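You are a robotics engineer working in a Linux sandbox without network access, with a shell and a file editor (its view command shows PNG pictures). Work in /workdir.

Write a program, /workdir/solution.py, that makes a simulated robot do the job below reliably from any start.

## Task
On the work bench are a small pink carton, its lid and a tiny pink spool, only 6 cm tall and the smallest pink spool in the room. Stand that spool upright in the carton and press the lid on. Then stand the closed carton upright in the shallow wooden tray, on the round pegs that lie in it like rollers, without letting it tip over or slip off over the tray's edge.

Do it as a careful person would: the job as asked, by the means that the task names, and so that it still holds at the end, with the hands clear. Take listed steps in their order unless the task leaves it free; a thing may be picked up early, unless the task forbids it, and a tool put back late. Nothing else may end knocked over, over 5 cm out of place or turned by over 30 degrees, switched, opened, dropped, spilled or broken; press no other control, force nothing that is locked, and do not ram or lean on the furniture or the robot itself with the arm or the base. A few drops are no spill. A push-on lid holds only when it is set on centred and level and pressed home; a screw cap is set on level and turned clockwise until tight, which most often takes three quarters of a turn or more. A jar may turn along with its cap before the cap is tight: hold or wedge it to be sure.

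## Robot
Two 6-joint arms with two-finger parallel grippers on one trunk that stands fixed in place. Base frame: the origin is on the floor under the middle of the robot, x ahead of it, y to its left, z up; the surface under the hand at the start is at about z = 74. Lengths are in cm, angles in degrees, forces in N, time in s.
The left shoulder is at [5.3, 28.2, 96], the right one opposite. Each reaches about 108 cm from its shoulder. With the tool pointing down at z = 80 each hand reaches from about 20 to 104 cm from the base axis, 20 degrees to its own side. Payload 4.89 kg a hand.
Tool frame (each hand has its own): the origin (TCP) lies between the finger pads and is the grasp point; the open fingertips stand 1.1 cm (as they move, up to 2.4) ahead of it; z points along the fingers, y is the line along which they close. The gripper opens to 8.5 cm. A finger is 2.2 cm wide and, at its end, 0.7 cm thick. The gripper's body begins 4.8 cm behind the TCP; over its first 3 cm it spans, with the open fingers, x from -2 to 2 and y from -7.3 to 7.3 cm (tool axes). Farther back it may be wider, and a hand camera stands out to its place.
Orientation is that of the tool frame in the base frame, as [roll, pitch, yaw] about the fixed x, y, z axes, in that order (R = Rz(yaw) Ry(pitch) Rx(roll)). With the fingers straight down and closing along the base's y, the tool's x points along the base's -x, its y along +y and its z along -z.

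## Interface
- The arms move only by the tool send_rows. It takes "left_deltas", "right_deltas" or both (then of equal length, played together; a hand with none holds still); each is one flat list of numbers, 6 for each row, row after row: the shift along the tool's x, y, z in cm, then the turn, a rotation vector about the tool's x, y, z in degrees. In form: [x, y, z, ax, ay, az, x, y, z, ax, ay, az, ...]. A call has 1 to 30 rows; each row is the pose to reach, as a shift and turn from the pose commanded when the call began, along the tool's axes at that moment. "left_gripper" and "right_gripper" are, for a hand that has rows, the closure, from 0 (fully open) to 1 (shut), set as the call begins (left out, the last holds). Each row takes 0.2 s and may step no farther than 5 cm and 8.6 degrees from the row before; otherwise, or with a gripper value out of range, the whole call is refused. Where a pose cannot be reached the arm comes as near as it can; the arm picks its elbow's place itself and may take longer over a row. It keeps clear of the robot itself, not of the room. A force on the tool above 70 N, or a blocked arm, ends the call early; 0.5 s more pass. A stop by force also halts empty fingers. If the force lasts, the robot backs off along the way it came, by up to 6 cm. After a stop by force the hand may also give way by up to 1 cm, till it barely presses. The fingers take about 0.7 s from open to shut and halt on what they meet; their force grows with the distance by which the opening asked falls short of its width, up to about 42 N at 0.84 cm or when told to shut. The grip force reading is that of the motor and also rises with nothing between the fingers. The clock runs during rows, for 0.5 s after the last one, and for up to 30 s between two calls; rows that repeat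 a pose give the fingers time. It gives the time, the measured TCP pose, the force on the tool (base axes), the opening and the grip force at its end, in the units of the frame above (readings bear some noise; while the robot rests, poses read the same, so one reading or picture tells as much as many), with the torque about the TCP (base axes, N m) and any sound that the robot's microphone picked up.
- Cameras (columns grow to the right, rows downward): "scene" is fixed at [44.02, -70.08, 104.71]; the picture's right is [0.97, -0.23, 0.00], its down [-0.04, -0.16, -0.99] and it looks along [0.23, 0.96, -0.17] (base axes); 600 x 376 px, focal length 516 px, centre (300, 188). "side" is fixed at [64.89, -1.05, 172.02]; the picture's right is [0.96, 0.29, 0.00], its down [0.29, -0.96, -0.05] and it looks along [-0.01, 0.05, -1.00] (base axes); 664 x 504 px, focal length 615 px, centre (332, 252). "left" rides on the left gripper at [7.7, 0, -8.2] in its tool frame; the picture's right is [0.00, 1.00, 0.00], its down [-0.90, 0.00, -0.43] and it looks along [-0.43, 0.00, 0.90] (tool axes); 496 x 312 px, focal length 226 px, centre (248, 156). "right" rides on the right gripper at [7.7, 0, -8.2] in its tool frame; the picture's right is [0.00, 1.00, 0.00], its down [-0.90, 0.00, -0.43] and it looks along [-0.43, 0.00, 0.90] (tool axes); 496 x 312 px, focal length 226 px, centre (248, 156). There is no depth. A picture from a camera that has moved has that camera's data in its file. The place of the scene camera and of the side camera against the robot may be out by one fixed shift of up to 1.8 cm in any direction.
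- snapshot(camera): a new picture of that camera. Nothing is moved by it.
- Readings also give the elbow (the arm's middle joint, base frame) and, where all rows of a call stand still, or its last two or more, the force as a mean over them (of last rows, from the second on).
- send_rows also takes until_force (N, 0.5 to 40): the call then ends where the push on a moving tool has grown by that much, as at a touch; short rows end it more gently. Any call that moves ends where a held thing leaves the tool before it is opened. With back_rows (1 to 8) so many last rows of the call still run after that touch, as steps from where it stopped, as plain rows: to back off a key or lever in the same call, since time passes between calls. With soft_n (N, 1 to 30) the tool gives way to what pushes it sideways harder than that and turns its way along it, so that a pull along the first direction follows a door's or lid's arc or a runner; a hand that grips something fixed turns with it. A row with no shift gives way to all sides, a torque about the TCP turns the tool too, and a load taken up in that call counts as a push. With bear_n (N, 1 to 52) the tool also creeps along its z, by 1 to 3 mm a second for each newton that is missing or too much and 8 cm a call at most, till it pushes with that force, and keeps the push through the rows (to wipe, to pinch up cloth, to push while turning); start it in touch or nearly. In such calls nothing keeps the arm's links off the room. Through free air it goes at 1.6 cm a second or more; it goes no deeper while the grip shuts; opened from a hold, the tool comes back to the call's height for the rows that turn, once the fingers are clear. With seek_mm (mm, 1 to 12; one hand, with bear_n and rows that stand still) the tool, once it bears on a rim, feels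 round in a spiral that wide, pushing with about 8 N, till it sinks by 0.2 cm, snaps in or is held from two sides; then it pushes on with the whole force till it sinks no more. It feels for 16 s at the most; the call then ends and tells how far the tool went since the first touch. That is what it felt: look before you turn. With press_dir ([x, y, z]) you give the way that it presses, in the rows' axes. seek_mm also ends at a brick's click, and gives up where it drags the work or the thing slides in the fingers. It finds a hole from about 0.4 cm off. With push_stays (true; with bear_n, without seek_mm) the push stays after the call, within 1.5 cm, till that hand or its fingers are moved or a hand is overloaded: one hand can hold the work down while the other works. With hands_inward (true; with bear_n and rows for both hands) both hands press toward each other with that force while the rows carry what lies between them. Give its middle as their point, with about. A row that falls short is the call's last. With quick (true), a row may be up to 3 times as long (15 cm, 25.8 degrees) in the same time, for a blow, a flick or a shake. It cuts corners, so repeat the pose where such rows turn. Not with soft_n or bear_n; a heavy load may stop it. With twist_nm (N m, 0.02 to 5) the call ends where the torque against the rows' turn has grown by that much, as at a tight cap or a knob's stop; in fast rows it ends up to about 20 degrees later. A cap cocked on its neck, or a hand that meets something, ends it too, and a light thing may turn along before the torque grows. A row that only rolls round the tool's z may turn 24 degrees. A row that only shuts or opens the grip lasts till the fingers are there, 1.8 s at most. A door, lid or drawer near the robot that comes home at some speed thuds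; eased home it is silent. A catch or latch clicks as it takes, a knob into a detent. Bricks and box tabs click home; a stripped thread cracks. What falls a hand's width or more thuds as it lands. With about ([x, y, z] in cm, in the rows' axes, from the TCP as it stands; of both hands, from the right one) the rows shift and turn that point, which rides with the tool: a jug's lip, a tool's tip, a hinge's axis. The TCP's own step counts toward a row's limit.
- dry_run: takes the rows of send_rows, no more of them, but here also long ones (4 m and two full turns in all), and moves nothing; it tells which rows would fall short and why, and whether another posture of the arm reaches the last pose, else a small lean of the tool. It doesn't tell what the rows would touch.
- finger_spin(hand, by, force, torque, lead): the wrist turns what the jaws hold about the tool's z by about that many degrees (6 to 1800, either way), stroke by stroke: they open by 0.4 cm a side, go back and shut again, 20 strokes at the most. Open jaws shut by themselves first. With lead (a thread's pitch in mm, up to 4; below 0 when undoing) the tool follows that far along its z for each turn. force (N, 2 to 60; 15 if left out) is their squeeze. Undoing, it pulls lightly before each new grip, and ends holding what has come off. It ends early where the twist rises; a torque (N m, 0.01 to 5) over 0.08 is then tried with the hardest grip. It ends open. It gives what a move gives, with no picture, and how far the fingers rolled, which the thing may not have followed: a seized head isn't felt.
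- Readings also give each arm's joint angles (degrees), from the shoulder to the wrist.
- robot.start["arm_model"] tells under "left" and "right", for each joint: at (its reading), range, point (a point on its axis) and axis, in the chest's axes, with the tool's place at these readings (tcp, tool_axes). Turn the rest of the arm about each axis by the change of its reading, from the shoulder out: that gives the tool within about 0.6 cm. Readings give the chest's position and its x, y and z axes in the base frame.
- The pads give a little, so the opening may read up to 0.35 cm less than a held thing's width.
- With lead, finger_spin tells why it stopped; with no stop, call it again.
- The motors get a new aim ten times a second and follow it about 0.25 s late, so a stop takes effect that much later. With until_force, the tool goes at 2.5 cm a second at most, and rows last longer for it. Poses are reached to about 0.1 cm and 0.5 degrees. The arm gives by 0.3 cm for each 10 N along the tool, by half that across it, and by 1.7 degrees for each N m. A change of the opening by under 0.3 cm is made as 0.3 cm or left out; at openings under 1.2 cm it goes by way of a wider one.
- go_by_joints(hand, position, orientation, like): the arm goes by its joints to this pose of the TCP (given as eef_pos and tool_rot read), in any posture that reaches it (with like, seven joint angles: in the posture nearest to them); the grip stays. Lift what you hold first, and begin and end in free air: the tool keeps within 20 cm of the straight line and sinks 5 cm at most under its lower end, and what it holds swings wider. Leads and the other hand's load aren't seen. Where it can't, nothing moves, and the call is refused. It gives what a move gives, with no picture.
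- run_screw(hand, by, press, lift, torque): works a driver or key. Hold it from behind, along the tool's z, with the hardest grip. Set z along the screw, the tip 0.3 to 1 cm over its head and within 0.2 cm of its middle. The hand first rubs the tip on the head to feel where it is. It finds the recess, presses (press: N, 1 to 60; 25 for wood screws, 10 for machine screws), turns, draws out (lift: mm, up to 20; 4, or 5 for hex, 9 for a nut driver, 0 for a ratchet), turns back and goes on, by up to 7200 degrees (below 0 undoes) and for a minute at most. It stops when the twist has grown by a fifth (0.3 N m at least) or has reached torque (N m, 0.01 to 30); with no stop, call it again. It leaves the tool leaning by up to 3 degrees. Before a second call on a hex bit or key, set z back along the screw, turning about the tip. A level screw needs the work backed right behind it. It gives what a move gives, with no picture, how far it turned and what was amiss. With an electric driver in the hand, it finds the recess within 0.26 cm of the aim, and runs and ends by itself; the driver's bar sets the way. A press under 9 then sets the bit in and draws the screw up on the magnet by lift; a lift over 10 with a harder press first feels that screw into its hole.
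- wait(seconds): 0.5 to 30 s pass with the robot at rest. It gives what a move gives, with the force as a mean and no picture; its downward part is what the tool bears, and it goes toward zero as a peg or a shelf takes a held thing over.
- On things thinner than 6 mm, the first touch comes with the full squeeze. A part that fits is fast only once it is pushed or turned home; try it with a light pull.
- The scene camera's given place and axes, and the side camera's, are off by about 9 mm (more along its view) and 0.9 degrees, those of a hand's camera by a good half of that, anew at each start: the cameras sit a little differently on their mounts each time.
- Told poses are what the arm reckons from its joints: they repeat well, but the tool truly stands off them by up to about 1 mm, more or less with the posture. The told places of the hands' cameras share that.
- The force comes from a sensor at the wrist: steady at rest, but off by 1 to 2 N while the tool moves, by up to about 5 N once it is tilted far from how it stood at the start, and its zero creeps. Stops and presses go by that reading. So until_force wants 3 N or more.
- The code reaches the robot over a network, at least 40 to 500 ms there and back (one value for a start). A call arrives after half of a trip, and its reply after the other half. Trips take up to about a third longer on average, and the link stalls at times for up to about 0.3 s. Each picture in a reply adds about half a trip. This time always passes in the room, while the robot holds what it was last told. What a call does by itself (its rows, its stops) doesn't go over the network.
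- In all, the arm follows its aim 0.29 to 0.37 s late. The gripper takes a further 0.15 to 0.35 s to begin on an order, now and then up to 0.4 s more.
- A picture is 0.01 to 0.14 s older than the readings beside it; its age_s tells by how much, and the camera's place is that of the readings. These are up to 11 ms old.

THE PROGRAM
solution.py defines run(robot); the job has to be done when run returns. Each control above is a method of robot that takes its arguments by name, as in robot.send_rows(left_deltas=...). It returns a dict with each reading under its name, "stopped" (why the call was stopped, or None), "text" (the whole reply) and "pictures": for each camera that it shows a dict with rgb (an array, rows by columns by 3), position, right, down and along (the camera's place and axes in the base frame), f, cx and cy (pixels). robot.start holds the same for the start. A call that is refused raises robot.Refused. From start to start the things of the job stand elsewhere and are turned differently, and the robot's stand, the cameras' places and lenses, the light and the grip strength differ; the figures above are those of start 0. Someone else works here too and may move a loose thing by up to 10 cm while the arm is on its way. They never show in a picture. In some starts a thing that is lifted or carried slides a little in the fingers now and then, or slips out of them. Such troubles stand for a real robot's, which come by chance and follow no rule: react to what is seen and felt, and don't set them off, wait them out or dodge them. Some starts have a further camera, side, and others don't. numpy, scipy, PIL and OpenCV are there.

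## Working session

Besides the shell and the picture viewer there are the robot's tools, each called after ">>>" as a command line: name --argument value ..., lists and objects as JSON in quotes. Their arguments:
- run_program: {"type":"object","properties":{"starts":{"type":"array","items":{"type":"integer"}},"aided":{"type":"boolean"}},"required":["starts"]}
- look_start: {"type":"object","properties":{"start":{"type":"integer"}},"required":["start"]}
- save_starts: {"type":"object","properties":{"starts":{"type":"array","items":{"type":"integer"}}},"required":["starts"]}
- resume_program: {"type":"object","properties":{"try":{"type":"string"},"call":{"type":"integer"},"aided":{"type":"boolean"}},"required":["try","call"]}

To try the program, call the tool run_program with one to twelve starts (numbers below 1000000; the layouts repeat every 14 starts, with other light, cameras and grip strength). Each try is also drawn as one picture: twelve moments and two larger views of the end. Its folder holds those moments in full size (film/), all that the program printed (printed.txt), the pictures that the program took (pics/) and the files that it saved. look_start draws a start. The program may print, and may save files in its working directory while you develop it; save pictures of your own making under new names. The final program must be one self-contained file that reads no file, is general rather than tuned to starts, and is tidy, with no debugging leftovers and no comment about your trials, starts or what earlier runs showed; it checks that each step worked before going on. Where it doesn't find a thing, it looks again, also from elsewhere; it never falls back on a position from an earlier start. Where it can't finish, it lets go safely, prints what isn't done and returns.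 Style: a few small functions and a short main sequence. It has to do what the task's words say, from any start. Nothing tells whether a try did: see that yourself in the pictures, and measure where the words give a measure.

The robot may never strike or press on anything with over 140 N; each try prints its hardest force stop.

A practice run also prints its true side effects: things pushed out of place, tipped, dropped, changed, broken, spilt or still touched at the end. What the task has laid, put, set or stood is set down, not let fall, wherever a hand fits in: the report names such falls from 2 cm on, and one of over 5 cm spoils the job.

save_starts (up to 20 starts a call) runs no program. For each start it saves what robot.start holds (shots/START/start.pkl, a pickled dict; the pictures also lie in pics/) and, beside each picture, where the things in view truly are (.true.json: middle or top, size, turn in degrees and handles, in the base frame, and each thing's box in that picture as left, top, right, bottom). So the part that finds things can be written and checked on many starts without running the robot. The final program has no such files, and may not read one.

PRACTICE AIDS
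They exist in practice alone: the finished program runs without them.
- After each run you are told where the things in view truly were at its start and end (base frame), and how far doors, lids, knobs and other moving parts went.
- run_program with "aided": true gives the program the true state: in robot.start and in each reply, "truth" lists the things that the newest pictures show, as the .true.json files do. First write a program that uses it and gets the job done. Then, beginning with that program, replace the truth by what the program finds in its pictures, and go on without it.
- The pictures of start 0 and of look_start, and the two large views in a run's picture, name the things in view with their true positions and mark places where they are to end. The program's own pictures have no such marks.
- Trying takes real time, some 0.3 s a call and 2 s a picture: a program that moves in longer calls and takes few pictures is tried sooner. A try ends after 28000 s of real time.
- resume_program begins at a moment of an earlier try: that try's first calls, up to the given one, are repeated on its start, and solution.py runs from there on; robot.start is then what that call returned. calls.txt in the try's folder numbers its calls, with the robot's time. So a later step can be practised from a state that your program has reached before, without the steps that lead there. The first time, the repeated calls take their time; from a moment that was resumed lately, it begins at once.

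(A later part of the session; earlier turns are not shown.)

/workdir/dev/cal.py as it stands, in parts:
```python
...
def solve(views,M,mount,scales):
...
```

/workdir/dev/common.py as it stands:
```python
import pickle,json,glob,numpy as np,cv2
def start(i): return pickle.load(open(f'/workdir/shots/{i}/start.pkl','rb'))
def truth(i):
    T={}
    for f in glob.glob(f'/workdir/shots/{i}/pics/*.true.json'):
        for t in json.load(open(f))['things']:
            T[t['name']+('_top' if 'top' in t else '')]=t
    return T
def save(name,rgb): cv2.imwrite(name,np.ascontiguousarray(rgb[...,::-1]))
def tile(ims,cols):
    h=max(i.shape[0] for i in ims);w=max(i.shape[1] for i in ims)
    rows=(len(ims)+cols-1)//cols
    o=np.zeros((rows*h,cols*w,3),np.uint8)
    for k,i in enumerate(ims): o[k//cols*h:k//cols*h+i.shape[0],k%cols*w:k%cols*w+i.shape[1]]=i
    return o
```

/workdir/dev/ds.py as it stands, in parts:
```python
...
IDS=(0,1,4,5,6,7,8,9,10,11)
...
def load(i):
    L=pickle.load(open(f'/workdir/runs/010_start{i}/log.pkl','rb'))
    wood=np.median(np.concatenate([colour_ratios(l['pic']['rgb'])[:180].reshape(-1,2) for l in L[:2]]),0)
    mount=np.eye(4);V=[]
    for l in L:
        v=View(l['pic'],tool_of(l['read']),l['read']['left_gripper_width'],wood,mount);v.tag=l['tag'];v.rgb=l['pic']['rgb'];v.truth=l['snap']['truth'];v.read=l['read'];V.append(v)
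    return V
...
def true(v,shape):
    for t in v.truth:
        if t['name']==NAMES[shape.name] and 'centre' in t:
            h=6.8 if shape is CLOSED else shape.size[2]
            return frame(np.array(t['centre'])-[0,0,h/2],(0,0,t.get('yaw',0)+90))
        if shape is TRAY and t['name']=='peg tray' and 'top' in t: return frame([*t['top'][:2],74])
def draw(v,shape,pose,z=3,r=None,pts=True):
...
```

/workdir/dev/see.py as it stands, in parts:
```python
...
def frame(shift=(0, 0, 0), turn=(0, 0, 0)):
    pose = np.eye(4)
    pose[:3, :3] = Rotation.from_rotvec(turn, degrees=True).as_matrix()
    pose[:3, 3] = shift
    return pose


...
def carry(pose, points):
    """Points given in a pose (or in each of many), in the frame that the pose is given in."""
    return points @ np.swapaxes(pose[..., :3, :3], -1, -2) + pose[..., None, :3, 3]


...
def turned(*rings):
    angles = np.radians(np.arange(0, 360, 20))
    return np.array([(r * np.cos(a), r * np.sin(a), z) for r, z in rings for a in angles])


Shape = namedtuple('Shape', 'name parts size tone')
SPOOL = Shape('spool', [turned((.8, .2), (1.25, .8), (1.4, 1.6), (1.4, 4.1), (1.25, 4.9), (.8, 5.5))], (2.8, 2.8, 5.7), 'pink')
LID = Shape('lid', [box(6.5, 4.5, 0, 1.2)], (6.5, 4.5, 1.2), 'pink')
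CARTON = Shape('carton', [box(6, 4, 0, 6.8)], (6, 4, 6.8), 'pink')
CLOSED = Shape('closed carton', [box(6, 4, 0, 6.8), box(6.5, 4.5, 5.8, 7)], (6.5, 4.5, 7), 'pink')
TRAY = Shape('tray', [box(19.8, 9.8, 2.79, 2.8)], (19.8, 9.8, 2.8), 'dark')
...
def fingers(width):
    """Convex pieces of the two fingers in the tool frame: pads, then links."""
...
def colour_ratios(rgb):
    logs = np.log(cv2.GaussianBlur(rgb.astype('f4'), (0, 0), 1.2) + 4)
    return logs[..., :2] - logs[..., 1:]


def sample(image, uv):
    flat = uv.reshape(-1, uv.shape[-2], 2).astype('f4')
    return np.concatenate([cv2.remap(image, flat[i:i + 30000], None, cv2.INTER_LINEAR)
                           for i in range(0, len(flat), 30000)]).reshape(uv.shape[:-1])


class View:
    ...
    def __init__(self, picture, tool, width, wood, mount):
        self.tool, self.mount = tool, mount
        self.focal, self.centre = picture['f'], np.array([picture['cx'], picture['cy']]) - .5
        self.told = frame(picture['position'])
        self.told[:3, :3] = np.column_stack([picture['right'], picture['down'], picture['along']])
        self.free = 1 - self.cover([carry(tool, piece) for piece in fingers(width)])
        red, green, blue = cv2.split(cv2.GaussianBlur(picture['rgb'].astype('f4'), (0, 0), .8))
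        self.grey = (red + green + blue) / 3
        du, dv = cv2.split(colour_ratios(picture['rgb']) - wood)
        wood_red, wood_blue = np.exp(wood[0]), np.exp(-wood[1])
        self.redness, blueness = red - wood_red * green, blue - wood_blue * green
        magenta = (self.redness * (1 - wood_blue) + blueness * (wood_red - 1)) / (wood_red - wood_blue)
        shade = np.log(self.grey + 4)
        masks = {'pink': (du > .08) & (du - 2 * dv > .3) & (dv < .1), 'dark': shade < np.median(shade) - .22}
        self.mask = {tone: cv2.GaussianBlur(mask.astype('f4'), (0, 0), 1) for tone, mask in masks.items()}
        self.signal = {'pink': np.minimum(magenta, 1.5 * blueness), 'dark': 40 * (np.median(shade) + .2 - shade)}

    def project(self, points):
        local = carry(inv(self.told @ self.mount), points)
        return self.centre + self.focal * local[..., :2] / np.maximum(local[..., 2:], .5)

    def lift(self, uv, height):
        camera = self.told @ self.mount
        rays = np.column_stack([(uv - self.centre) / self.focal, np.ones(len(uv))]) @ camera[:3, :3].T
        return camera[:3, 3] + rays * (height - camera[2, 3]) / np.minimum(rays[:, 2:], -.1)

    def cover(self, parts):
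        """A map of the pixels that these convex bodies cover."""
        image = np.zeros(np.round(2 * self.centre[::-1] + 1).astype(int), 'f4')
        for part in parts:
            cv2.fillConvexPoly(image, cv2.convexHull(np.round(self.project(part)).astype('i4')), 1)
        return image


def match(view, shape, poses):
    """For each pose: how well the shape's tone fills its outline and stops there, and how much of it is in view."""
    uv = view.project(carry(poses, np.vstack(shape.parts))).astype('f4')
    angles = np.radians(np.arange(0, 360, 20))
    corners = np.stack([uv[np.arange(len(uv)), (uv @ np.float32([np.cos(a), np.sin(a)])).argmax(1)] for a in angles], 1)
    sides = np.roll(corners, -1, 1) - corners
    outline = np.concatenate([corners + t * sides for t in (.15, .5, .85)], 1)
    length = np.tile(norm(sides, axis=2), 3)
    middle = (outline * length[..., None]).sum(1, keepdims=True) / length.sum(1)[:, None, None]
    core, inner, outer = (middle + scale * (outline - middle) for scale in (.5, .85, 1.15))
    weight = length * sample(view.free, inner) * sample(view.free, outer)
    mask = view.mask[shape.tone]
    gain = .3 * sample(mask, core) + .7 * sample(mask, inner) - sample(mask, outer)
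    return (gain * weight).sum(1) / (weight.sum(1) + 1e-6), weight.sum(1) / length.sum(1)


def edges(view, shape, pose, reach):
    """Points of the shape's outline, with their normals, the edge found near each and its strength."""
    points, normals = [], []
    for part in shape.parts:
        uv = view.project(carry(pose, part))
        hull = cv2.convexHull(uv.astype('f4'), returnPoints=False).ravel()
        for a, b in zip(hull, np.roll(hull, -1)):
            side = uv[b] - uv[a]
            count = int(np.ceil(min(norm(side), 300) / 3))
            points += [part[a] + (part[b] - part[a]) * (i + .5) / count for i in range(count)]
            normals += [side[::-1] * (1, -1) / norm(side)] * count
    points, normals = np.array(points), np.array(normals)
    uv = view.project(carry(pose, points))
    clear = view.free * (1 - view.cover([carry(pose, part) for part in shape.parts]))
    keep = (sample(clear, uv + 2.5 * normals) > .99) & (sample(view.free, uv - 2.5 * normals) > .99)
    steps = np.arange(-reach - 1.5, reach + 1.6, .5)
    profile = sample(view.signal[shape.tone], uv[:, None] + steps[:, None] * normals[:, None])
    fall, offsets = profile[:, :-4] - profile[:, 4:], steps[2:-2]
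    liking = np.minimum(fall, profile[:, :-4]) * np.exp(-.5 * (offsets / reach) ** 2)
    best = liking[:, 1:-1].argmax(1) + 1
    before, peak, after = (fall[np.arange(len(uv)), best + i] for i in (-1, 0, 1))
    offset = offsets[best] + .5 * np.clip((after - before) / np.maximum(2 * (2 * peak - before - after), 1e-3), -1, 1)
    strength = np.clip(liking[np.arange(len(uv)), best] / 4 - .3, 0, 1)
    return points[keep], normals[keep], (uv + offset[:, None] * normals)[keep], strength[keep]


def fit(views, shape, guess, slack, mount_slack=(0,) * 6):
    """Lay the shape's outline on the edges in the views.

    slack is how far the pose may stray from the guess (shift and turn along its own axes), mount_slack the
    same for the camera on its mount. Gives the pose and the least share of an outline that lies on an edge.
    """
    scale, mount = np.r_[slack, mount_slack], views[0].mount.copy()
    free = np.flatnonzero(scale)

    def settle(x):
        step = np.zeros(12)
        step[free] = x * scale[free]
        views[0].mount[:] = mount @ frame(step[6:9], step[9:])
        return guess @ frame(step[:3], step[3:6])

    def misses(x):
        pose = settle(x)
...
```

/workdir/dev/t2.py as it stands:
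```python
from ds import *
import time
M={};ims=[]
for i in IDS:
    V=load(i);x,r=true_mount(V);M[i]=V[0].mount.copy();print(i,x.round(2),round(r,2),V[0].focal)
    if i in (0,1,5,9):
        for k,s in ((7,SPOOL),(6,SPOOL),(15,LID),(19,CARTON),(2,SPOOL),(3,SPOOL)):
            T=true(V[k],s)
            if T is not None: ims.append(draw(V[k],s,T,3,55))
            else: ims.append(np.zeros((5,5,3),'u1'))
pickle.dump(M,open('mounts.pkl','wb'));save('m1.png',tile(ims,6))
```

View /workdir/dev/m1.png

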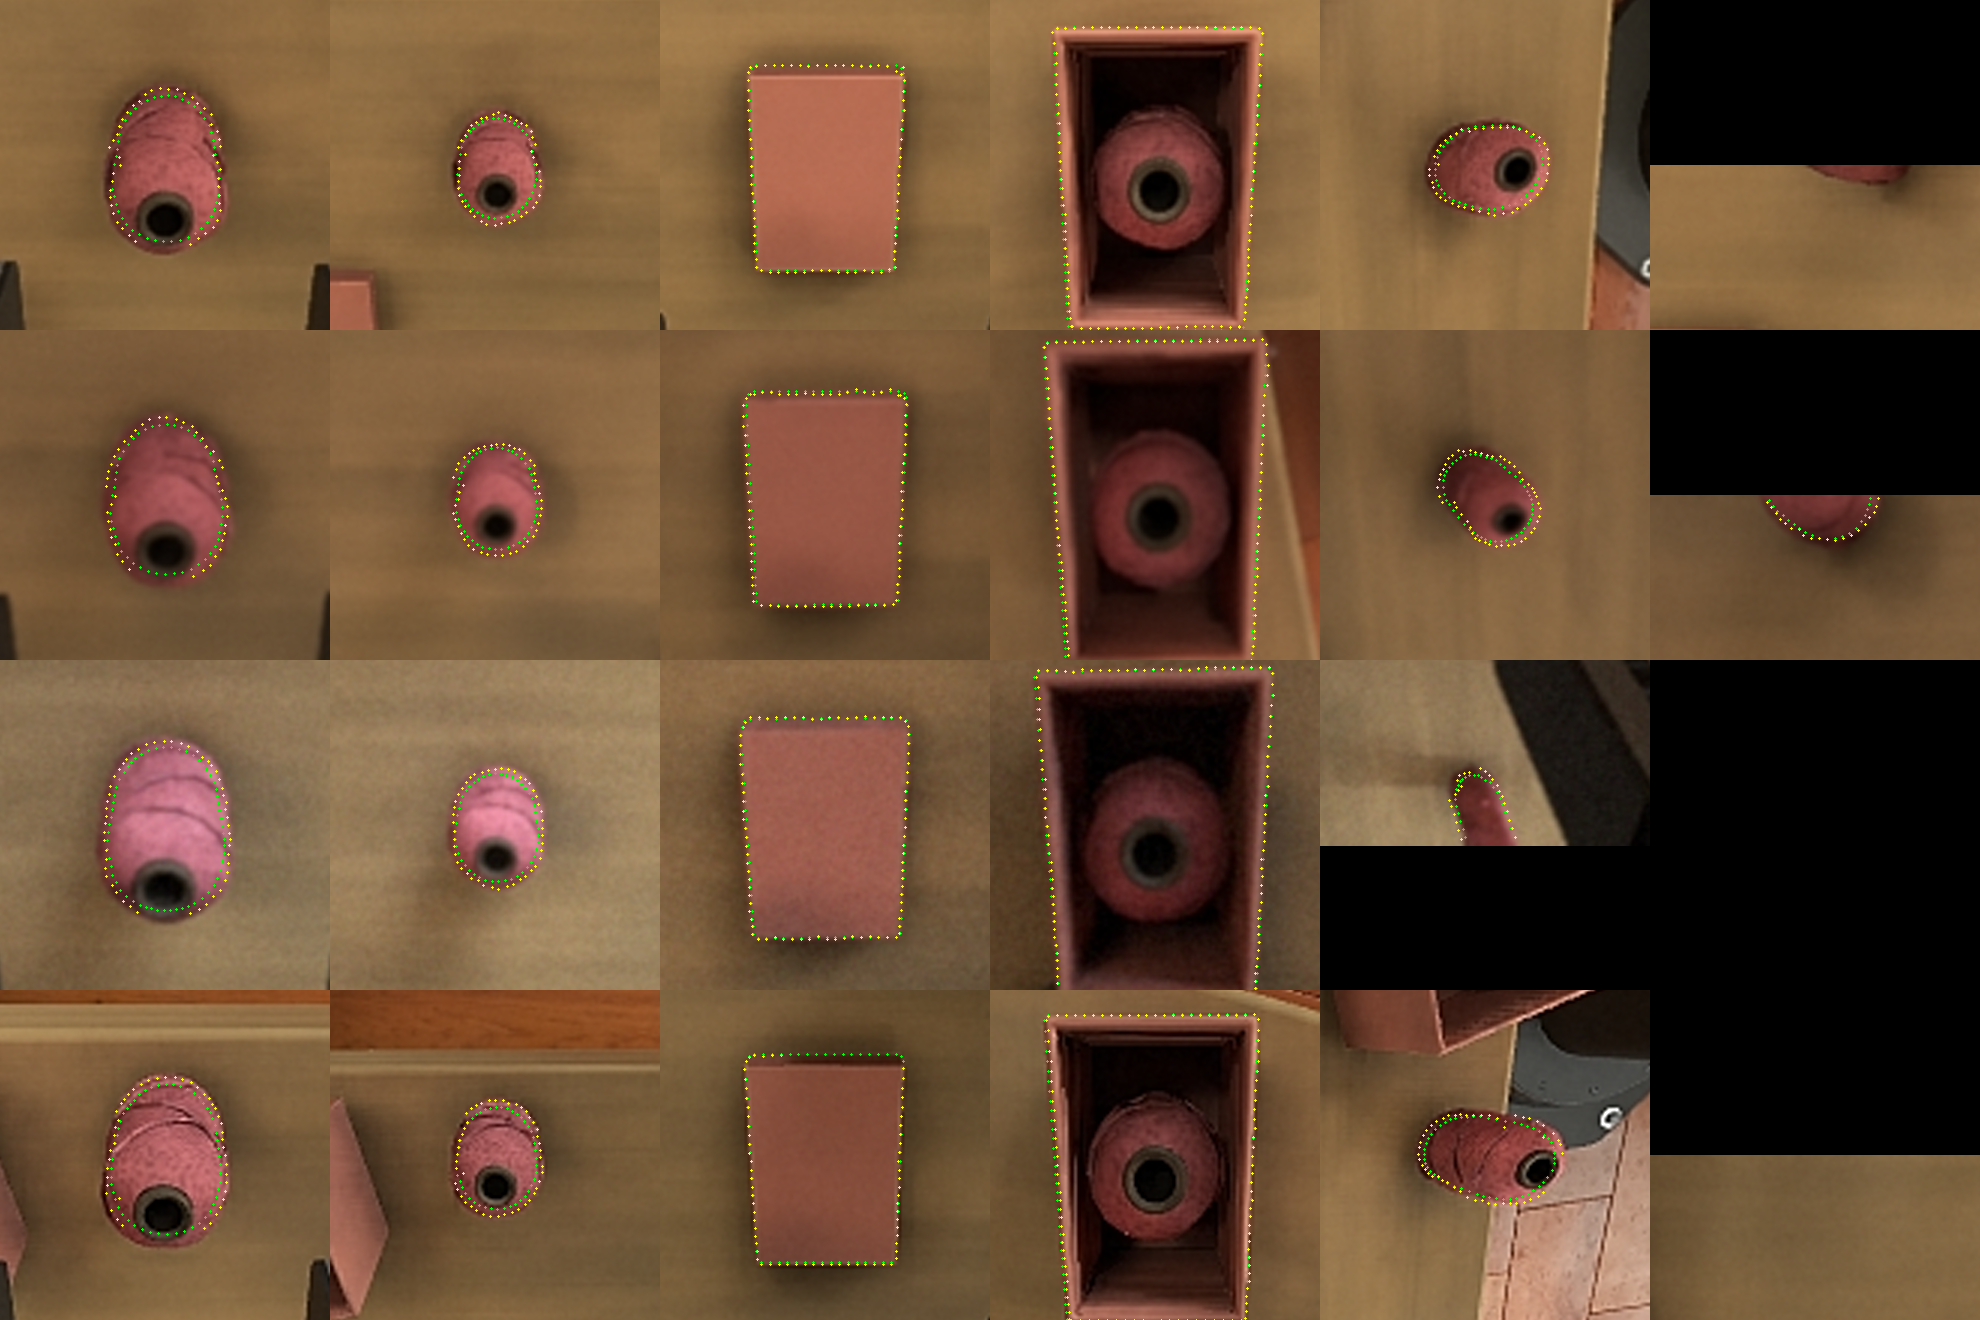

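```bash
cd /workdir/dev; python - <<'E'
s=open('see.py').read()
a=s.index("        red, green, blue = cv2.split");b=s.index("    def project(self")
s=s[:a]+'''        self.colour = cv2.GaussianBlur(picture['rgb'].astype('f4'), (0, 0), .8)
        red, green, blue = cv2.split(self.colour)
        wood_red, wood_blue = np.exp(wood[0]), np.exp(-wood[1])
        self.redness, blueness = red - wood_red * green, blue - wood_blue * green
        magenta = (self.redness * (1 - wood_blue) + blueness * (wood_red - 1)) / (wood_red - wood_blue)
        grey = self.colour.mean(2)
        self.pinkness = np.minimum(magenta, 2 * blueness)
        self.tone = {'pink': np.clip(6 * self.pinkness / (grey + 8), 0, 1),
                     'dark': np.clip(2 * np.log(np.median(grey) / (grey + 1)), 0, 1)}

'''+s[b:]
s=s.replace("mask = view.mask[shape.tone]","mask = np.clip(2.5 * view.tone[shape.tone] - .5, 0, 1)")
a=s.index("    steps = np.arange(-reach");b=s.index("    return points[keep]")
s=s[:a]+'''    steps = np.arange(-reach - 2, reach + 2.1, .5)
    across = uv[:, None] + steps[:, None] * normals[:, None]
    tone, colour = sample(view.tone[shape.tone], across), sample(view.colour, across)
    fall = np.clip(tone[:, :-8] - tone[:, 8:], 0, 1)
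    contrast = norm(colour[:, 1:-5] - colour[:, 5:-1], axis=2)
    before, peak, after = contrast[:, :-2], contrast[:, 1:-1], contrast[:, 2:]
    fall *= (peak >= before) & (peak >= after)
    offsets = steps[4:-4] + .25 * (after - before) / np.maximum(2 * peak - before - after, 1e-3)
    best = np.arange(len(uv)), (fall * peak ** .5 * np.exp(-.5 * (steps[4:-4] / reach) ** 2)).argmax(1)
    strength = np.clip(3 * fall[best] - .3, 0, 1)
    offset = np.where(strength > 0, offsets[best], 0)
'''+s[b:]
s=s.replace("for i in range(0, len(flat), 30000)]).reshape(uv.shape[:-1])","for i in range(0, len(flat), 30000)]).reshape(uv.shape[:-1] + image.shape[2:])")
open('see.py','w').write(s)
E
python t2.py
cat > t3.py <<'E'
from ds import *
M=pickle.load(open('mounts.pkl','rb'))
items=[];ims=[]
for i in IDS:
    V=load(i);V[0].mount[:]=M[i]
    for v in V: v.free=1-v.cover([carry(v.tool,p) for p in fingers(v.read['left_gripper_width'])])
    for k in (2,3,4,6,7,8):
        T=true(V[k],SPOOL)
        if T is not None: items.append((V[k],T))
    if i in (0,5,8,9):
        ims+=[np.dstack([(V[k].tone[t]*255).astype('u1')]*3) for k,t in ((0,'pink'),(2,'pink'),(18,'pink'),(0,'dark'))]
save('m2.png',tile(ims,4))
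zs=np.array([0.1,.4,.9,1.6,2.85,4.1,4.8,5.3,5.7]);r=np.array([.8,1.1,1.4,1.5,1.5,1.5,1.4,1.1,.65])
for it in range(8):
    sh=SPOOL._replace(parts=[turned(*zip(r,zs))]);A=[];B=[]
    for v,T in items:
        P,N,F,S=edges(v,sh,T,3)
        if not len(P): continue
        rad=P*[1,1,0];rad/=norm(rad,axis=1)[:,None]
        uv=v.project(carry(T,P));d=((v.project(carry(T,P+.01*rad))-uv)*N).sum(1)/.01;e=((F-uv)*N).sum(1)
        W=np.column_stack([np.interp(P[:,2],zs,np.eye(len(zs))[k]) for k in range(len(zs))]);w=S/(1+e**2)**.5
        A.append(W*(d*w)[:,None]);B.append(e*w)
    A=np.vstack(A);B=np.concatenate(B);r=r+np.linalg.solve(A.T@A+2000*np.eye(len(r)),A.T@B);print(r.round(2),np.std(B).round(2))
E
python t3.py
```

```text
0 [-0.19  0.03 -0.64 -0.08  0.21 -0.51] 0.22 225.7
1 [-0.11  0.38  0.16  0.24  0.08  0.58] 0.31 225.7
4 [-0.05 -0.44 -0.16  0.11 -0.15 -0.15] 0.22 225.7
5 [ 0.07 -0.6   0.89  0.43 -0.03  0.19] 0.35 225.7
6 [ 0.23  0.13 -0.64 -0.13 -0.28 -0.06] 0.29 225.7
7 [ 0.24 -0.14 -0.36 -0.03  0.55 -0.05] 0.33 225.7
8 [-0.12 -0.08  0.29 -0.17 -0.36  0.29] 0.22 225.7
9 [ 0.35 -0.11 -0.26  0.18  0.01  0.11] 0.35 225.7
10 [-0.25  0.37  0.23  0.18  0.01  0.36] 0.34 225.7
11 [-0.45  0.24 -0.78  0.21  0.28 -0.09] 0.14 225.7
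[0.8  1.12 1.51 1.56 1.56 1.57 1.49 1.2  0.66] 0.42
[0.8  1.13 1.56 1.58 1.58 1.59 1.52 1.26 0.66] 0.48
[0.8  1.14 1.59 1.59 1.6  1.61 1.53 1.3  0.66] 0.5
[0.8  1.14 1.59 1.59 1.61 1.61 1.53 1.31 0.66] 0.5
[0.81 1.15 1.6  1.59 1.61 1.61 1.53 1.32 0.66] 0.5
[0.81 1.15 1.6  1.59 1.61 1.62 1.53 1.33 0.66] 0.49
[0.81 1.15 1.6  1.59 1.62 1.62 1.53 1.33 0.66] 0.49
[0.81 1.15 1.6  1.58 1.62 1.62 1.53 1.33 0.66] 0.49
```

View /workdir/dev/m2.png

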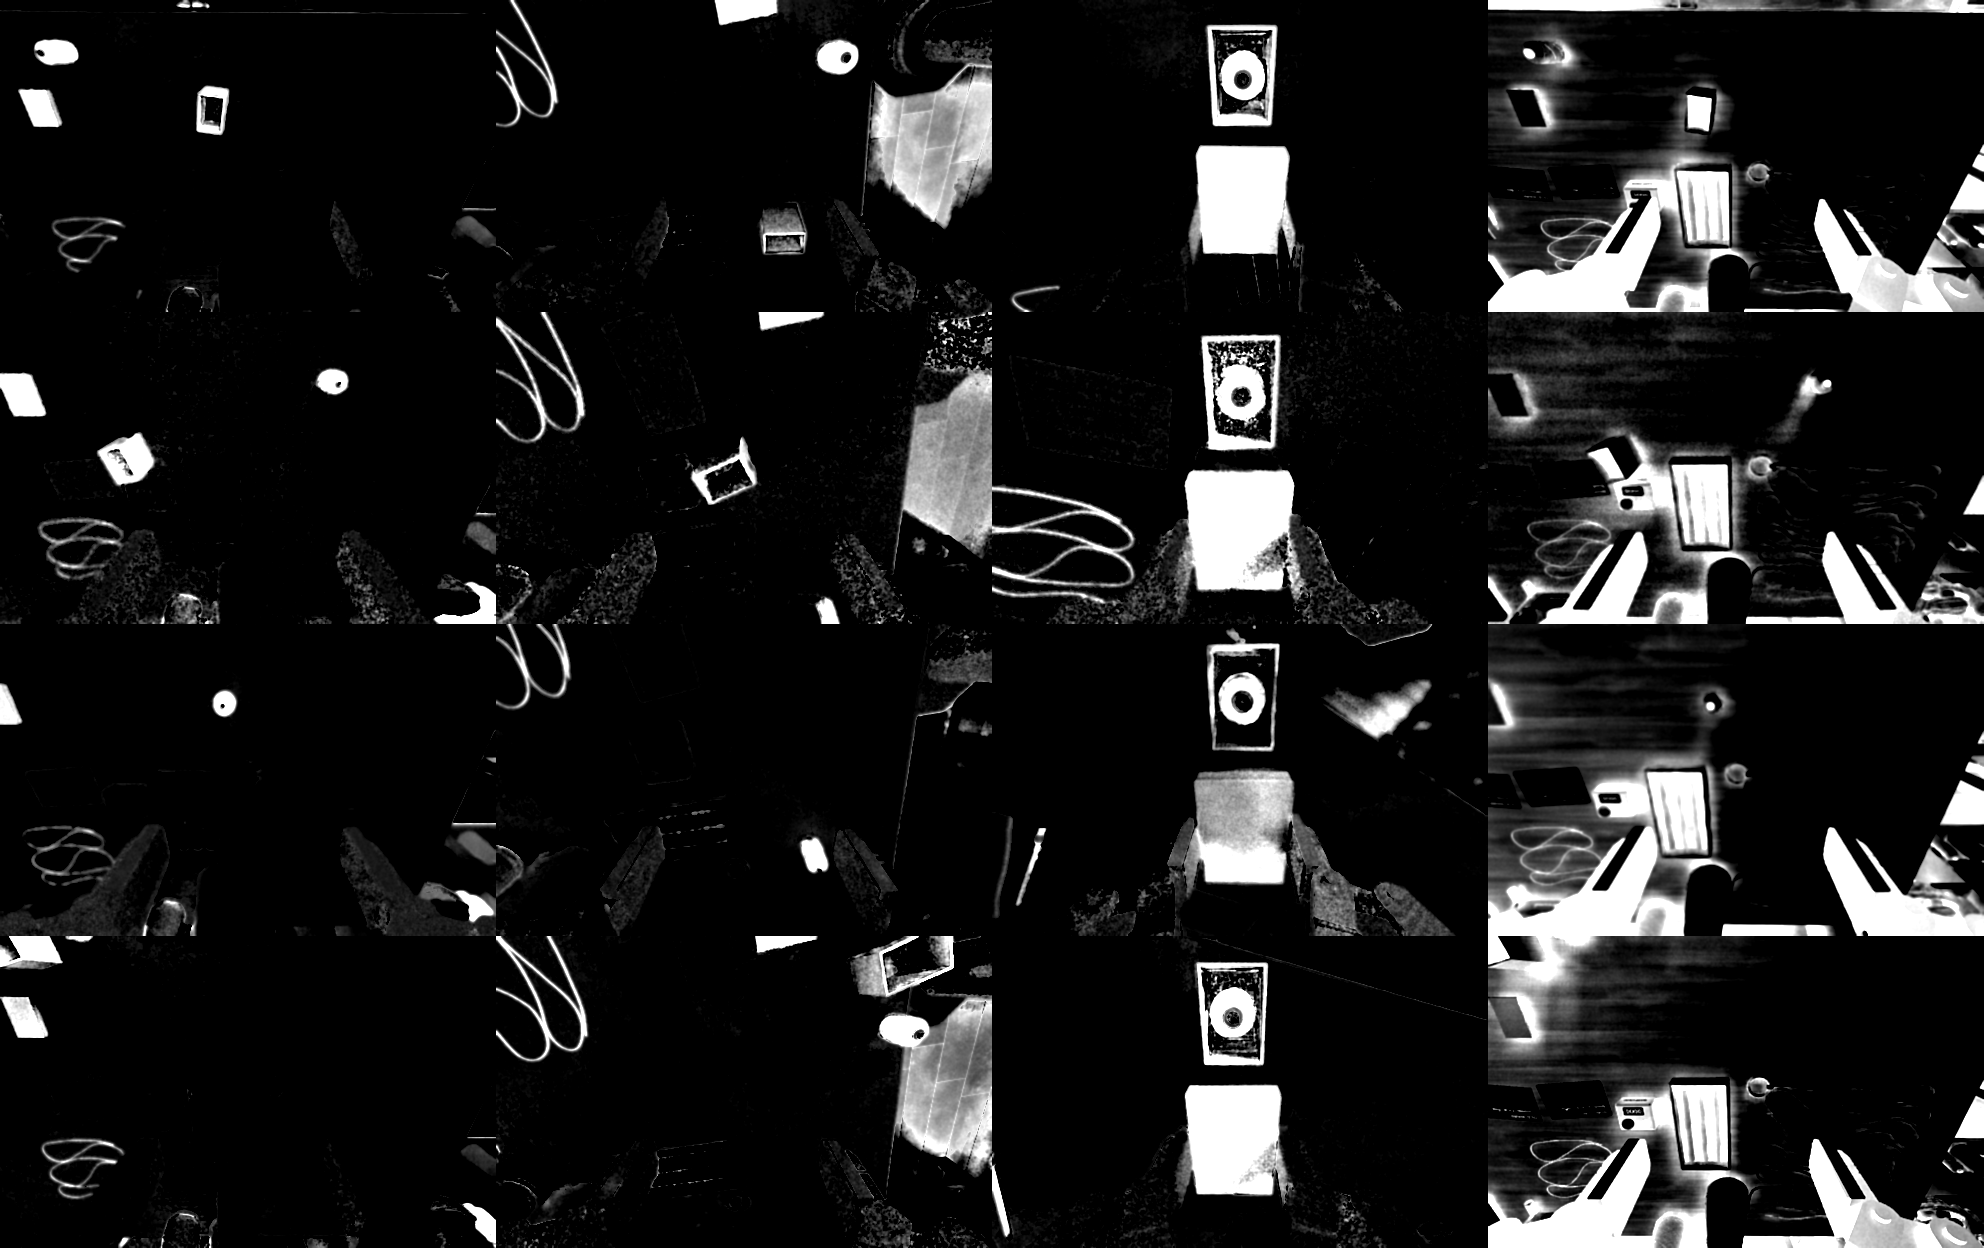

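```bash
cd /workdir/dev; python - <<'E'
s=open('see.py').read()
a=s.index("        red, green, blue = cv2.split");b=s.index("    def project(self")
s=s[:a]+'''        red, green = cv2.split(colour_ratios(self.colour) - wood)
        pink = np.minimum.reduce([red / .16, (red - 2 * green) / .6, 1 - green / .2])
        grey = self.colour.mean(2) + 1
        self.tone = {'pink': np.clip(pink, 0, 1), 'dark': np.clip(2 * np.log(np.median(grey) / grey), 0, 1)}

'''+s[b:]
s=s.replace("""    logs = np.log(cv2.GaussianBlur(rgb.astype('f4'), (0, 0), 1.2) + 4)""","""    logs = np.log(rgb.astype('f4') + 4)""")
s=s.replace("turned((.8, .2), (1.25, .8), (1.4, 1.6), (1.4, 4.1), (1.25, 4.9), (.8, 5.5))","turned((.65, 0), (1.3, .4), (1.6, 1.1), (1.6, 4.6), (1.3, 5.3), (.65, 5.7))")
s=s.replace("mask = np.clip(2.5 * view.tone[shape.tone] - .5, 0, 1)","mask = np.clip(3 * view.tone[shape.tone] - 1, 0, 1)")
s+='''

def guesses(view, shape, rest):
    """Poses, at rest on the bench, in which the shape would show where the view has its tone."""
    solid = cv2.erode((view.tone[shape.tone] * view.free > .5).astype('u1'), np.ones((4, 4)))
    middle = carry(rest, np.array([[0, 0, shape.size[2] / 2 if shape.tone == 'pink' else shape.size[2]]]))[0]
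    spots = np.unique(np.round(view.lift(np.argwhere(solid)[:, ::-1], middle[2])[:, :2] / .5), axis=0) * .5
    spots = spots[(spots[:, 0] > 35) & (norm(spots, axis=1) < 110)]
    step = 180 if shape is SPOOL and rest[2, 2] > .9 else 15 if shape.tone == 'pink' else 10
    turns = np.array([frame(turn=(0, 0, yaw)) @ frame(-middle * (1, 1, 0)) @ rest for yaw in range(0, 180, step)])
    poses = np.repeat(turns[None], len(spots), 0)
    poses[:, :, :2, 3] += spots[:, None]
    return poses.reshape(-1, 4, 4)


def search(views, shape, rest):
    """The pose at rest that agrees best with all the views, and its score."""
    poses = guesses(views[-1], shape, rest)
    if not len(poses):
        return None, 0
    chunks = np.array_split(poses, len(poses) // 4000 + 1)
    scores, shares = np.array([np.hstack([match(view, shape, chunk) for chunk in chunks]) for view in views]).swapaxes(0, 1)
    weights = np.clip(2 * shares - 1, 0, 1)
    total = (scores * weights).sum(0) / np.maximum(weights.sum(0), .8)
    return poses[total.argmax()], total.max()
'''
open('see.py','w').write(s)
E
cat >> ds.py <<'E'
def loadc(i):
    V=load(i);V[0].mount[:]=pickle.load(open('/workdir/dev/mounts.pkl','rb'))[i]
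    for v in V: v.free=1-v.cover([carry(v.tool,p) for p in fingers(v.read['left_gripper_width'])])
    return V
def yaw(T): return np.degrees(np.arctan2(T[1,0],T[0,0]))
def err(P,T):
    if P is None or T is None: return 'none'
    return '(%5.2f %5.2f %5.2f %5.1f)'%(*(P[:3,3]-T[:3,3]),(yaw(P)-yaw(T)+90)%180-90)
E
python t2.py
cat > t4.py <<'E'
from ds import *
import time
for i in IDS:
    for cal in (0,1):
        V=loadc(i) if cal else load(i);s=f'{i} cal{cal}';t=time.time()
        for sh in (LID,CARTON,SPOOL,TRAY):
            T=[true(v,sh) for v in V[:6] if true(v,sh) is not None][0]
            P,sc=max((search(vs,sh,frame((0,0,74))) for vs in (V[:2],V[1::-1])),key=lambda r:r[1])
            s+=f' | {sh.name} {sc:.2f} {err(P,T)}'
        print(s,round(time.time()-t,1))
E
python t4.py
```

```text
0 [-0.19  0.05 -0.66 -0.04  0.21 -0.49] 0.3 225.7
1 [-0.11  0.38  0.16  0.22  0.06  0.61] 0.32 225.7
4 [-0.06 -0.44 -0.17  0.1  -0.14 -0.15] 0.26 225.7
5 [ 0.06 -0.61  0.88  0.41 -0.01  0.2 ] 0.36 225.7
6 [ 0.23  0.12 -0.65 -0.15 -0.28 -0.05] 0.31 225.7
7 [ 0.25 -0.13 -0.35 -0.01  0.52 -0.07] 0.36 225.7
8 [-0.12 -0.08  0.28 -0.18 -0.36  0.29] 0.27 225.7
9 [ 0.36 -0.12 -0.26  0.14 -0.01  0.13] 0.36 225.7
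10 [-0.26  0.37  0.21  0.14  0.04  0.38] 0.37 225.7
11 [-0.45  0.24 -0.79  0.2   0.29 -0.07] 0.19 225.7
0 cal0 | lid 0.87 ( 0.00  0.50  0.00   0.0) | carton 0.87 ( 0.20 -0.10  0.00   8.0) | spool 0.69 ( 0.10  0.30  0.05 -32.0) | tray 0.69 (-1.00  0.00 -0.00 -20.0) 0.8
0 cal1 | lid 1.00 ( 0.00  0.00  0.00   0.0) | carton 0.92 (-0.30 -0.10  0.00   8.0) | spool 0.70 ( 0.10  0.30  0.05 -32.0) | tray 0.71 (-5.50 -2.50  0.00 -90.0) 0.7
1 cal0 | lid 0.98 ( 0.00  0.00  0.00   0.0) | carton 1.00 (10.70  3.80  0.00 -75.0) | spool 0.69 (-0.10 -0.20  0.05 -73.0) | tray 0.79 (-3.00  0.50  0.00   0.0) 0.6
1 cal1 | lid 1.00 ( 0.00  0.00  0.00   0.0) | carton 1.00 (11.20  3.80  0.00 -75.0) | spool 0.79 (-0.10  0.30  0.05 -73.0) | tray 0.78 ( 0.00  0.50  0.00   0.0) 0.6
4 cal0 | lid 0.97 ( 0.50  0.00  0.00   0.0) | carton 0.90 ( 0.20  0.10  0.00   2.0) | spool 0.72 ( 0.70  0.20  0.05 -71.0) | tray 0.76 (-4.50 -2.00  0.00 -90.0) 0.7
4 cal1 | lid 1.00 ( 0.00  0.00  0.00   0.0) | carton 0.87 (-0.30  0.10  0.00   2.0) | spool 0.67 ( 0.20  0.20  0.05 -71.0) | tray 0.72 (-5.50 -2.00  0.00 -90.0) 0.7
5 cal0 | lid 0.69 ( 0.50 -1.00  0.00   0.0) | carton 0.87 (-9.90 -16.60  0.00 -16.0) | spool 0.68 ( 0.60  0.40  0.05  72.0) | tray 0.72 ( 0.50  0.00  0.00   0.0) 0.6
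5 cal1 | lid 1.00 ( 0.00  0.00  0.00   0.0) | carton 0.88 ( 0.10 -0.10  0.00  -1.0) | spool 0.85 ( 0.10 -0.10  0.05  72.0) | tray 0.68 (-0.50  0.00 -0.00 -20.0) 0.7
6 cal0 | lid 0.79 ( 0.00  0.00  0.00   0.0) | carton 0.92 (-0.30  0.20  0.00   4.0) | spool 0.87 (-0.10 -0.10  0.05  17.0) | tray 0.66 (-1.00  0.00 -0.00 -20.0) 0.7
6 cal1 | lid 1.00 ( 0.00  0.00  0.00   0.0) | carton 0.91 ( 0.20  0.20  0.00   4.0) | spool 0.90 (-0.10 -0.10  0.05  17.0) | tray 0.81 ( 0.50  0.50  0.00   0.0) 0.7
7 cal0 | lid 1.00 ( 0.00 -0.50  0.00   0.0) | carton 0.98 (11.10 -3.20  0.00 -64.0) | spool 0.70 (-0.10 -0.50  0.05 -82.0) | tray 0.68 (-2.50 -1.00  0.00   0.0) 0.7
7 cal1 | lid 1.00 ( 0.00  0.00  0.00   0.0) | carton 0.98 (10.60 -2.70  0.00 -64.0) | spool 0.95 (-0.10  0.00  0.05 -82.0) | tray 0.69 (-2.50  0.50  0.00   0.0) 0.7
8 cal0 | lid 0.97 ( 0.00  0.50  0.00   0.0) | carton 0.73 (11.50  7.70  0.00 -16.0) | spool 0.81 (-0.30  0.50  0.05 -51.0) | tray 0.75 (-5.00 -2.00  0.00 -90.0) 0.6
8 cal1 | lid 1.00 ( 0.00  0.00  0.00   0.0) | carton 0.73 (11.50  7.20  0.00 -16.0) | spool 0.75 ( 0.20  0.00  0.05 -51.0) | tray 0.73 (-5.00 -2.50  0.00 -90.0) 0.6
9 cal0 | lid 1.00 ( 0.50 -0.50  0.00   0.0) | carton 0.87 ( 9.90 -6.00  0.00 -14.0) | spool 0.44 (10.80 -12.80  0.05  83.0) | tray 0.77 (-0.50 -0.50 -0.00 -20.0) 0.7
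9 cal1 | lid 1.00 ( 0.00  0.00  0.00   0.0) | carton 0.86 ( 9.90 -5.50  0.00 -14.0) | spool 0.45 (10.30 -12.30  0.05  83.0) | tray 0.72 (-2.00  0.50  0.00   0.0) 0.7
10 cal0 | lid 0.92 ( 0.00  0.00  0.00   0.0) | carton 1.00 (-10.90 -18.50  0.00  52.0) | spool 0.81 (-0.30  0.20  0.05  88.0) | tray 0.67 (-1.00  0.00 -0.00 -20.0) 0.7
10 cal1 | lid 1.00 ( 0.00  0.00  0.00   0.0) | carton 0.95 (-10.40 -18.50  0.00  52.0) | spool 0.67 (-0.30  0.20  0.05  88.0) | tray 0.66 (-5.50 -2.50  0.00 -90.0) 0.7
11 cal0 | lid 0.90 ( 0.00  0.50  0.00   0.0) | carton 0.60 (12.10 -11.80  0.00  51.0) | spool 0.58 ( 0.30  0.10  0.05  39.0) | tray 0.73 (-0.50  0.00  0.00 -30.0) 0.6
11 cal1 | lid 1.00 ( 0.00  0.00  0.00   0.0) | carton 0.62 (12.10 -12.30  0.00  51.0) | spool 0.85 (-0.20  0.10  0.05  39.0) | tray 0.82 ( 0.50  0.50  0.00   0.0) 0.6
```

```bash
cd /workdir/dev; python - <<'E'
s=open('see.py').read()
s=s.replace("def fit(views, shape, guess, slack, mount_slack=(0,) * 6):","def fit(views, shape, guess, slack, about=None, mount_slack=(0,) * 6):")
s=s.replace("    free = np.flatnonzero(scale)\n","    about, free = guess if about is None else about, np.flatnonzero(scale)\n")
s=s.replace("return guess @ frame(step[:3], step[3:6])","return about @ frame(step[:3], step[3:6]) @ inv(about) @ guess")
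s+='''

def tray_guesses(view, bench):
    """Poses of the dark oblongs in the view that are as large as the tray's inside."""
    for level in (.5, .7, .9, .3):
        dark = (view.tone['dark'] * view.free > level).astype('u1')
        for contour in cv2.findContours(dark, cv2.RETR_LIST, cv2.CHAIN_APPROX_SIMPLE)[0]:
            outline = view.lift(contour[:, 0], bench + TRAY.size[2])[:, :2].astype('f4')
            middle, (a, b), angle = cv2.minAreaRect(outline)
            if np.allclose((max(a, b), min(a, b)), TRAY.size[:2], rtol=.15):
                yield frame((*middle, bench), (0, 0, angle + 90 * (a < b)))
'''
open('see.py','w').write(s)
E
cat > t5.py <<'E'
from ds import *
import time
ims=[]
for i in IDS:
    V=loadc(i);s=f'{i}'
    for k in (0,1,4,3):
        v=V[k];T=true(V[0],TRAY)
        R=[fit([v],TRAY,G,(1,1,0,0,0,5)) for G in tray_guesses(v,74)]
        if R: P,q=max(R,key=lambda r:r[1]);s+=f' | {len(R)} {q:.2f} {err(P,T)}'
        else: s+=' | none';P=T
        if i in (0,5,9,10) : ims.append(draw(v,TRAY,P,2,110))
    print(s)
save('m1.png',tile(ims,4))
ims=[]
for i in IDS:
    V=loadc(i);s=f'{i}'
    for k,k0,sh in ((10,8,SPOOL),(18,16,LID),(27,25,CLOSED)):
        v=V[k];T0=true(V[k0],sh)
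        if T0 is None: s+=' | none';continue
        G=v.tool@inv(V[k0].tool)@T0;t=time.time()
        P,q=fit([v],sh,G@frame((.2,0,.2)),(.6,.3,.6,1,4,1.5),v.tool@frame((0,0,1.8)))
        H=inv(v.tool)@P;s+=f' | {sh.name} {q:.2f} {err(inv(v.tool)@P,inv(v.tool)@G)} tilt {H[:2,2].round(3)*57.3} {time.time()-t:.2f}'
        if i in (0,5,9,10,1): ims.append(draw(v,sh,P,2,110))
    v=V[19];P,q=fit([v],CARTON,true(v,CARTON)@frame((.3,.3,0),(0,0,4)),(1,1,.1,0,0,10));s+=f' | {q:.2f} {err(P,true(v,CARTON))}'
    print(s)
save('m2.png',tile(ims,5))
E
python t5.py
```

```text
0 | 4 0.79 (-0.14  0.11  0.00   0.3) | none | 5 0.79 (-0.07  0.04  0.00  -0.0) | 3 0.71 (-0.02  0.07  0.00   0.2)
1 | 4 0.61 (-0.08  0.07  0.00  -0.1) | 2 1.00 (-0.03  0.12  0.00  -0.0) | 4 0.62 ( 0.03  0.02  0.00  -0.2) | 5 0.80 (-0.13  0.07  0.00  -0.5)
4 | 8 0.83 (-0.17  0.12  0.00   0.3) | 1 0.25 (23.95 -41.98  0.00 -58.5) | 5 0.75 (-0.17  0.01  0.00   0.0) | 6 0.80 (-0.20  0.08  0.00   0.2)
5 | 3 0.61 (-0.21  0.07  0.00  -0.1) | none | 4 0.67 (-0.09  0.04  0.00  -0.1) | 5 0.77 (-0.15  0.01  0.00  -0.2)
6 | 4 0.67 (-0.22  0.13  0.00  -0.0) | 3 1.00 (-0.14  0.13  0.00   0.1) | 4 0.66 (-0.18  0.06  0.00  -0.3) | 4 0.70 (-0.22  0.00  0.00  -0.1)
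7 | 4 0.84 (-0.15  0.05  0.00   0.2) | 1 0.33 (11.55 -29.55  0.00  83.2) | 5 0.73 ( 0.08 -0.04  0.00  -0.1) | 5 0.80 (-0.05  0.02  0.00  -0.5)
8 | 2 0.87 (-0.06  0.12  0.00   0.0) | 1 0.29 (24.71 -42.55  0.00 -56.4) | 5 0.81 ( 0.02  0.03  0.00  -0.1) | 5 0.82 (-0.02  0.09  0.00  -0.1)
9 | 5 0.76 (-0.14  0.11  0.00   0.3) | 1 0.00 (-26.69 -60.04  0.00 -25.3) | 6 0.69 (-0.18  0.03  0.00  -0.2) | 4 0.61 (-0.14 -0.00  0.00  -0.2)
10 | 3 0.68 (-0.18  0.02  0.00  -0.1) | 1 0.12 (23.32 -41.98  0.00 -60.7) | 5 0.70 (-0.15  0.23  0.00  -0.0) | 3 0.74 (-0.13  0.10  0.00  -0.1)
11 | 6 0.77 (-0.07  0.13  0.00   0.3) | none | 6 0.67 (-0.06  0.14  0.00  -0.4) | 2 0.83 (-0.06  0.02  0.00  -0.1)
0 | spool 0.91 ( 0.09 -0.02  0.30   0.1) tilt [-4.584  -0.2865] 0.01 | lid 0.99 (-0.03 -0.00 -0.09   0.1) tilt [ 0.6876 -0.5157] 0.01 | closed carton 0.40 (-0.00  0.21 -0.20   0.3) tilt [-0.     -0.2865] 0.02 | 1.00 (-0.01  0.01 -0.06   0.4)
1 | spool 0.88 ( 0.13 -0.00  0.02   0.2) tilt [-2.8077  0.4011] 0.01 | lid 0.99 (-0.01 -0.02 -0.04   0.3) tilt [-0.5157  0.0573] 0.01 | closed carton 0.34 (-0.01 -0.26 -0.22   2.1) tilt [-1.4325  1.6044] 0.02 | 0.88 (-0.03  0.03 -0.02   0.1)
4 | spool 0.90 ( 0.25  0.03 -0.13   0.1) tilt [-1.0887  0.0573] 0.01 | lid 1.00 (-0.01 -0.05  0.11   0.1) tilt [0.8595 0.6303] 0.01 | closed carton 1.00 ( 0.01  0.07  0.14  -0.3) tilt [-0.1719 -0.2292] 0.02 | 0.99 (-0.01 -0.02 -0.14   0.0)
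5 | spool 0.80 ( 0.11 -0.07 -0.02   0.1) tilt [0.3438 0.8595] 0.01 | lid 0.94 (-0.03 -0.01 -0.05   0.0) tilt [ 0.1146 -0.0573] 0.01 | closed carton 1.00 (-0.11 -0.10  0.16  -0.4) tilt [-1.146   1.5471] 0.02 | 1.00 (-0.01  0.01 -0.04  -0.1)
6 | spool 0.84 ( 0.10 -0.03  0.06  -0.0) tilt [-1.7763 -0.0573] 0.01 | lid 0.99 (-0.08 -0.10  0.05   0.2) tilt [1.3179 0.5157] 0.01 | closed carton 0.40 ( 0.05  0.16 -0.23   0.8) tilt [-0.     -0.8022] 0.02 | 1.00 (-0.03  0.01 -0.05   0.5)
7 | spool 0.65 ( 0.38  0.07 -0.43   0.1) tilt [-0.573  -0.9741] 0.01 | lid 1.00 (-0.03 -0.01 -0.01   0.3) tilt [-0.6876  0.1146] 0.01 | closed carton 0.94 (-0.02  0.04 -0.09  -0.1) tilt [-1.9482  0.1146] 0.02 | 0.94 (-0.08  0.06 -0.16   0.2)
8 | spool 0.98 ( 0.08  0.02  0.21   0.1) tilt [-2.9796 -0.1719] 0.01 | lid 1.00 (-0.02 -0.06 -0.02  -0.1) tilt [ 0.573  -0.3438] 0.01 | closed carton 1.00 (-0.06 -0.01  0.05   0.2) tilt [-0.5157  0.0573] 0.02 | 0.90 ( 0.01 -0.02  0.02  -0.1)
9 | spool 0.86 ( 0.17  0.03  0.09   0.0) tilt [-3.6672  0.2865] 0.01 | lid 1.00 ( 0.01 -0.05 -0.04   0.5) tilt [ 0.573  -0.0573] 0.01 | closed carton 0.98 (-0.10 -0.01  0.09  -0.2) tilt [-0.5157 -0.3438] 0.02 | 1.00 (-0.03  0.03 -0.16  -0.2)
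10 | spool 0.84 ( 0.20  0.05 -0.31   0.1) tilt [ 0.6876 -0.6876] 0.01 | lid 0.97 ( 0.07  0.05 -0.07   0.2) tilt [-0.1719 -0.2292] 0.01 | closed carton 0.41 ( 0.01  0.18 -0.18  -0.4) tilt [0.1719 0.2292] 0.02 | 1.00 (-0.11  0.08  0.00   0.5)
11 | spool 0.95 ( 0.02  0.03  0.25   0.1) tilt [-2.1774 -0.2865] 0.01 | lid 1.00 (-0.01 -0.05  0.01  -0.1) tilt [ 0.573  -0.2865] 0.01 | closed carton 0.64 ( 0.09 -0.06 -0.11   0.7) tilt [-2.9223 -0.2292] 0.02 | 1.00 (-0.01  0.00 -0.07  -0.1)
```

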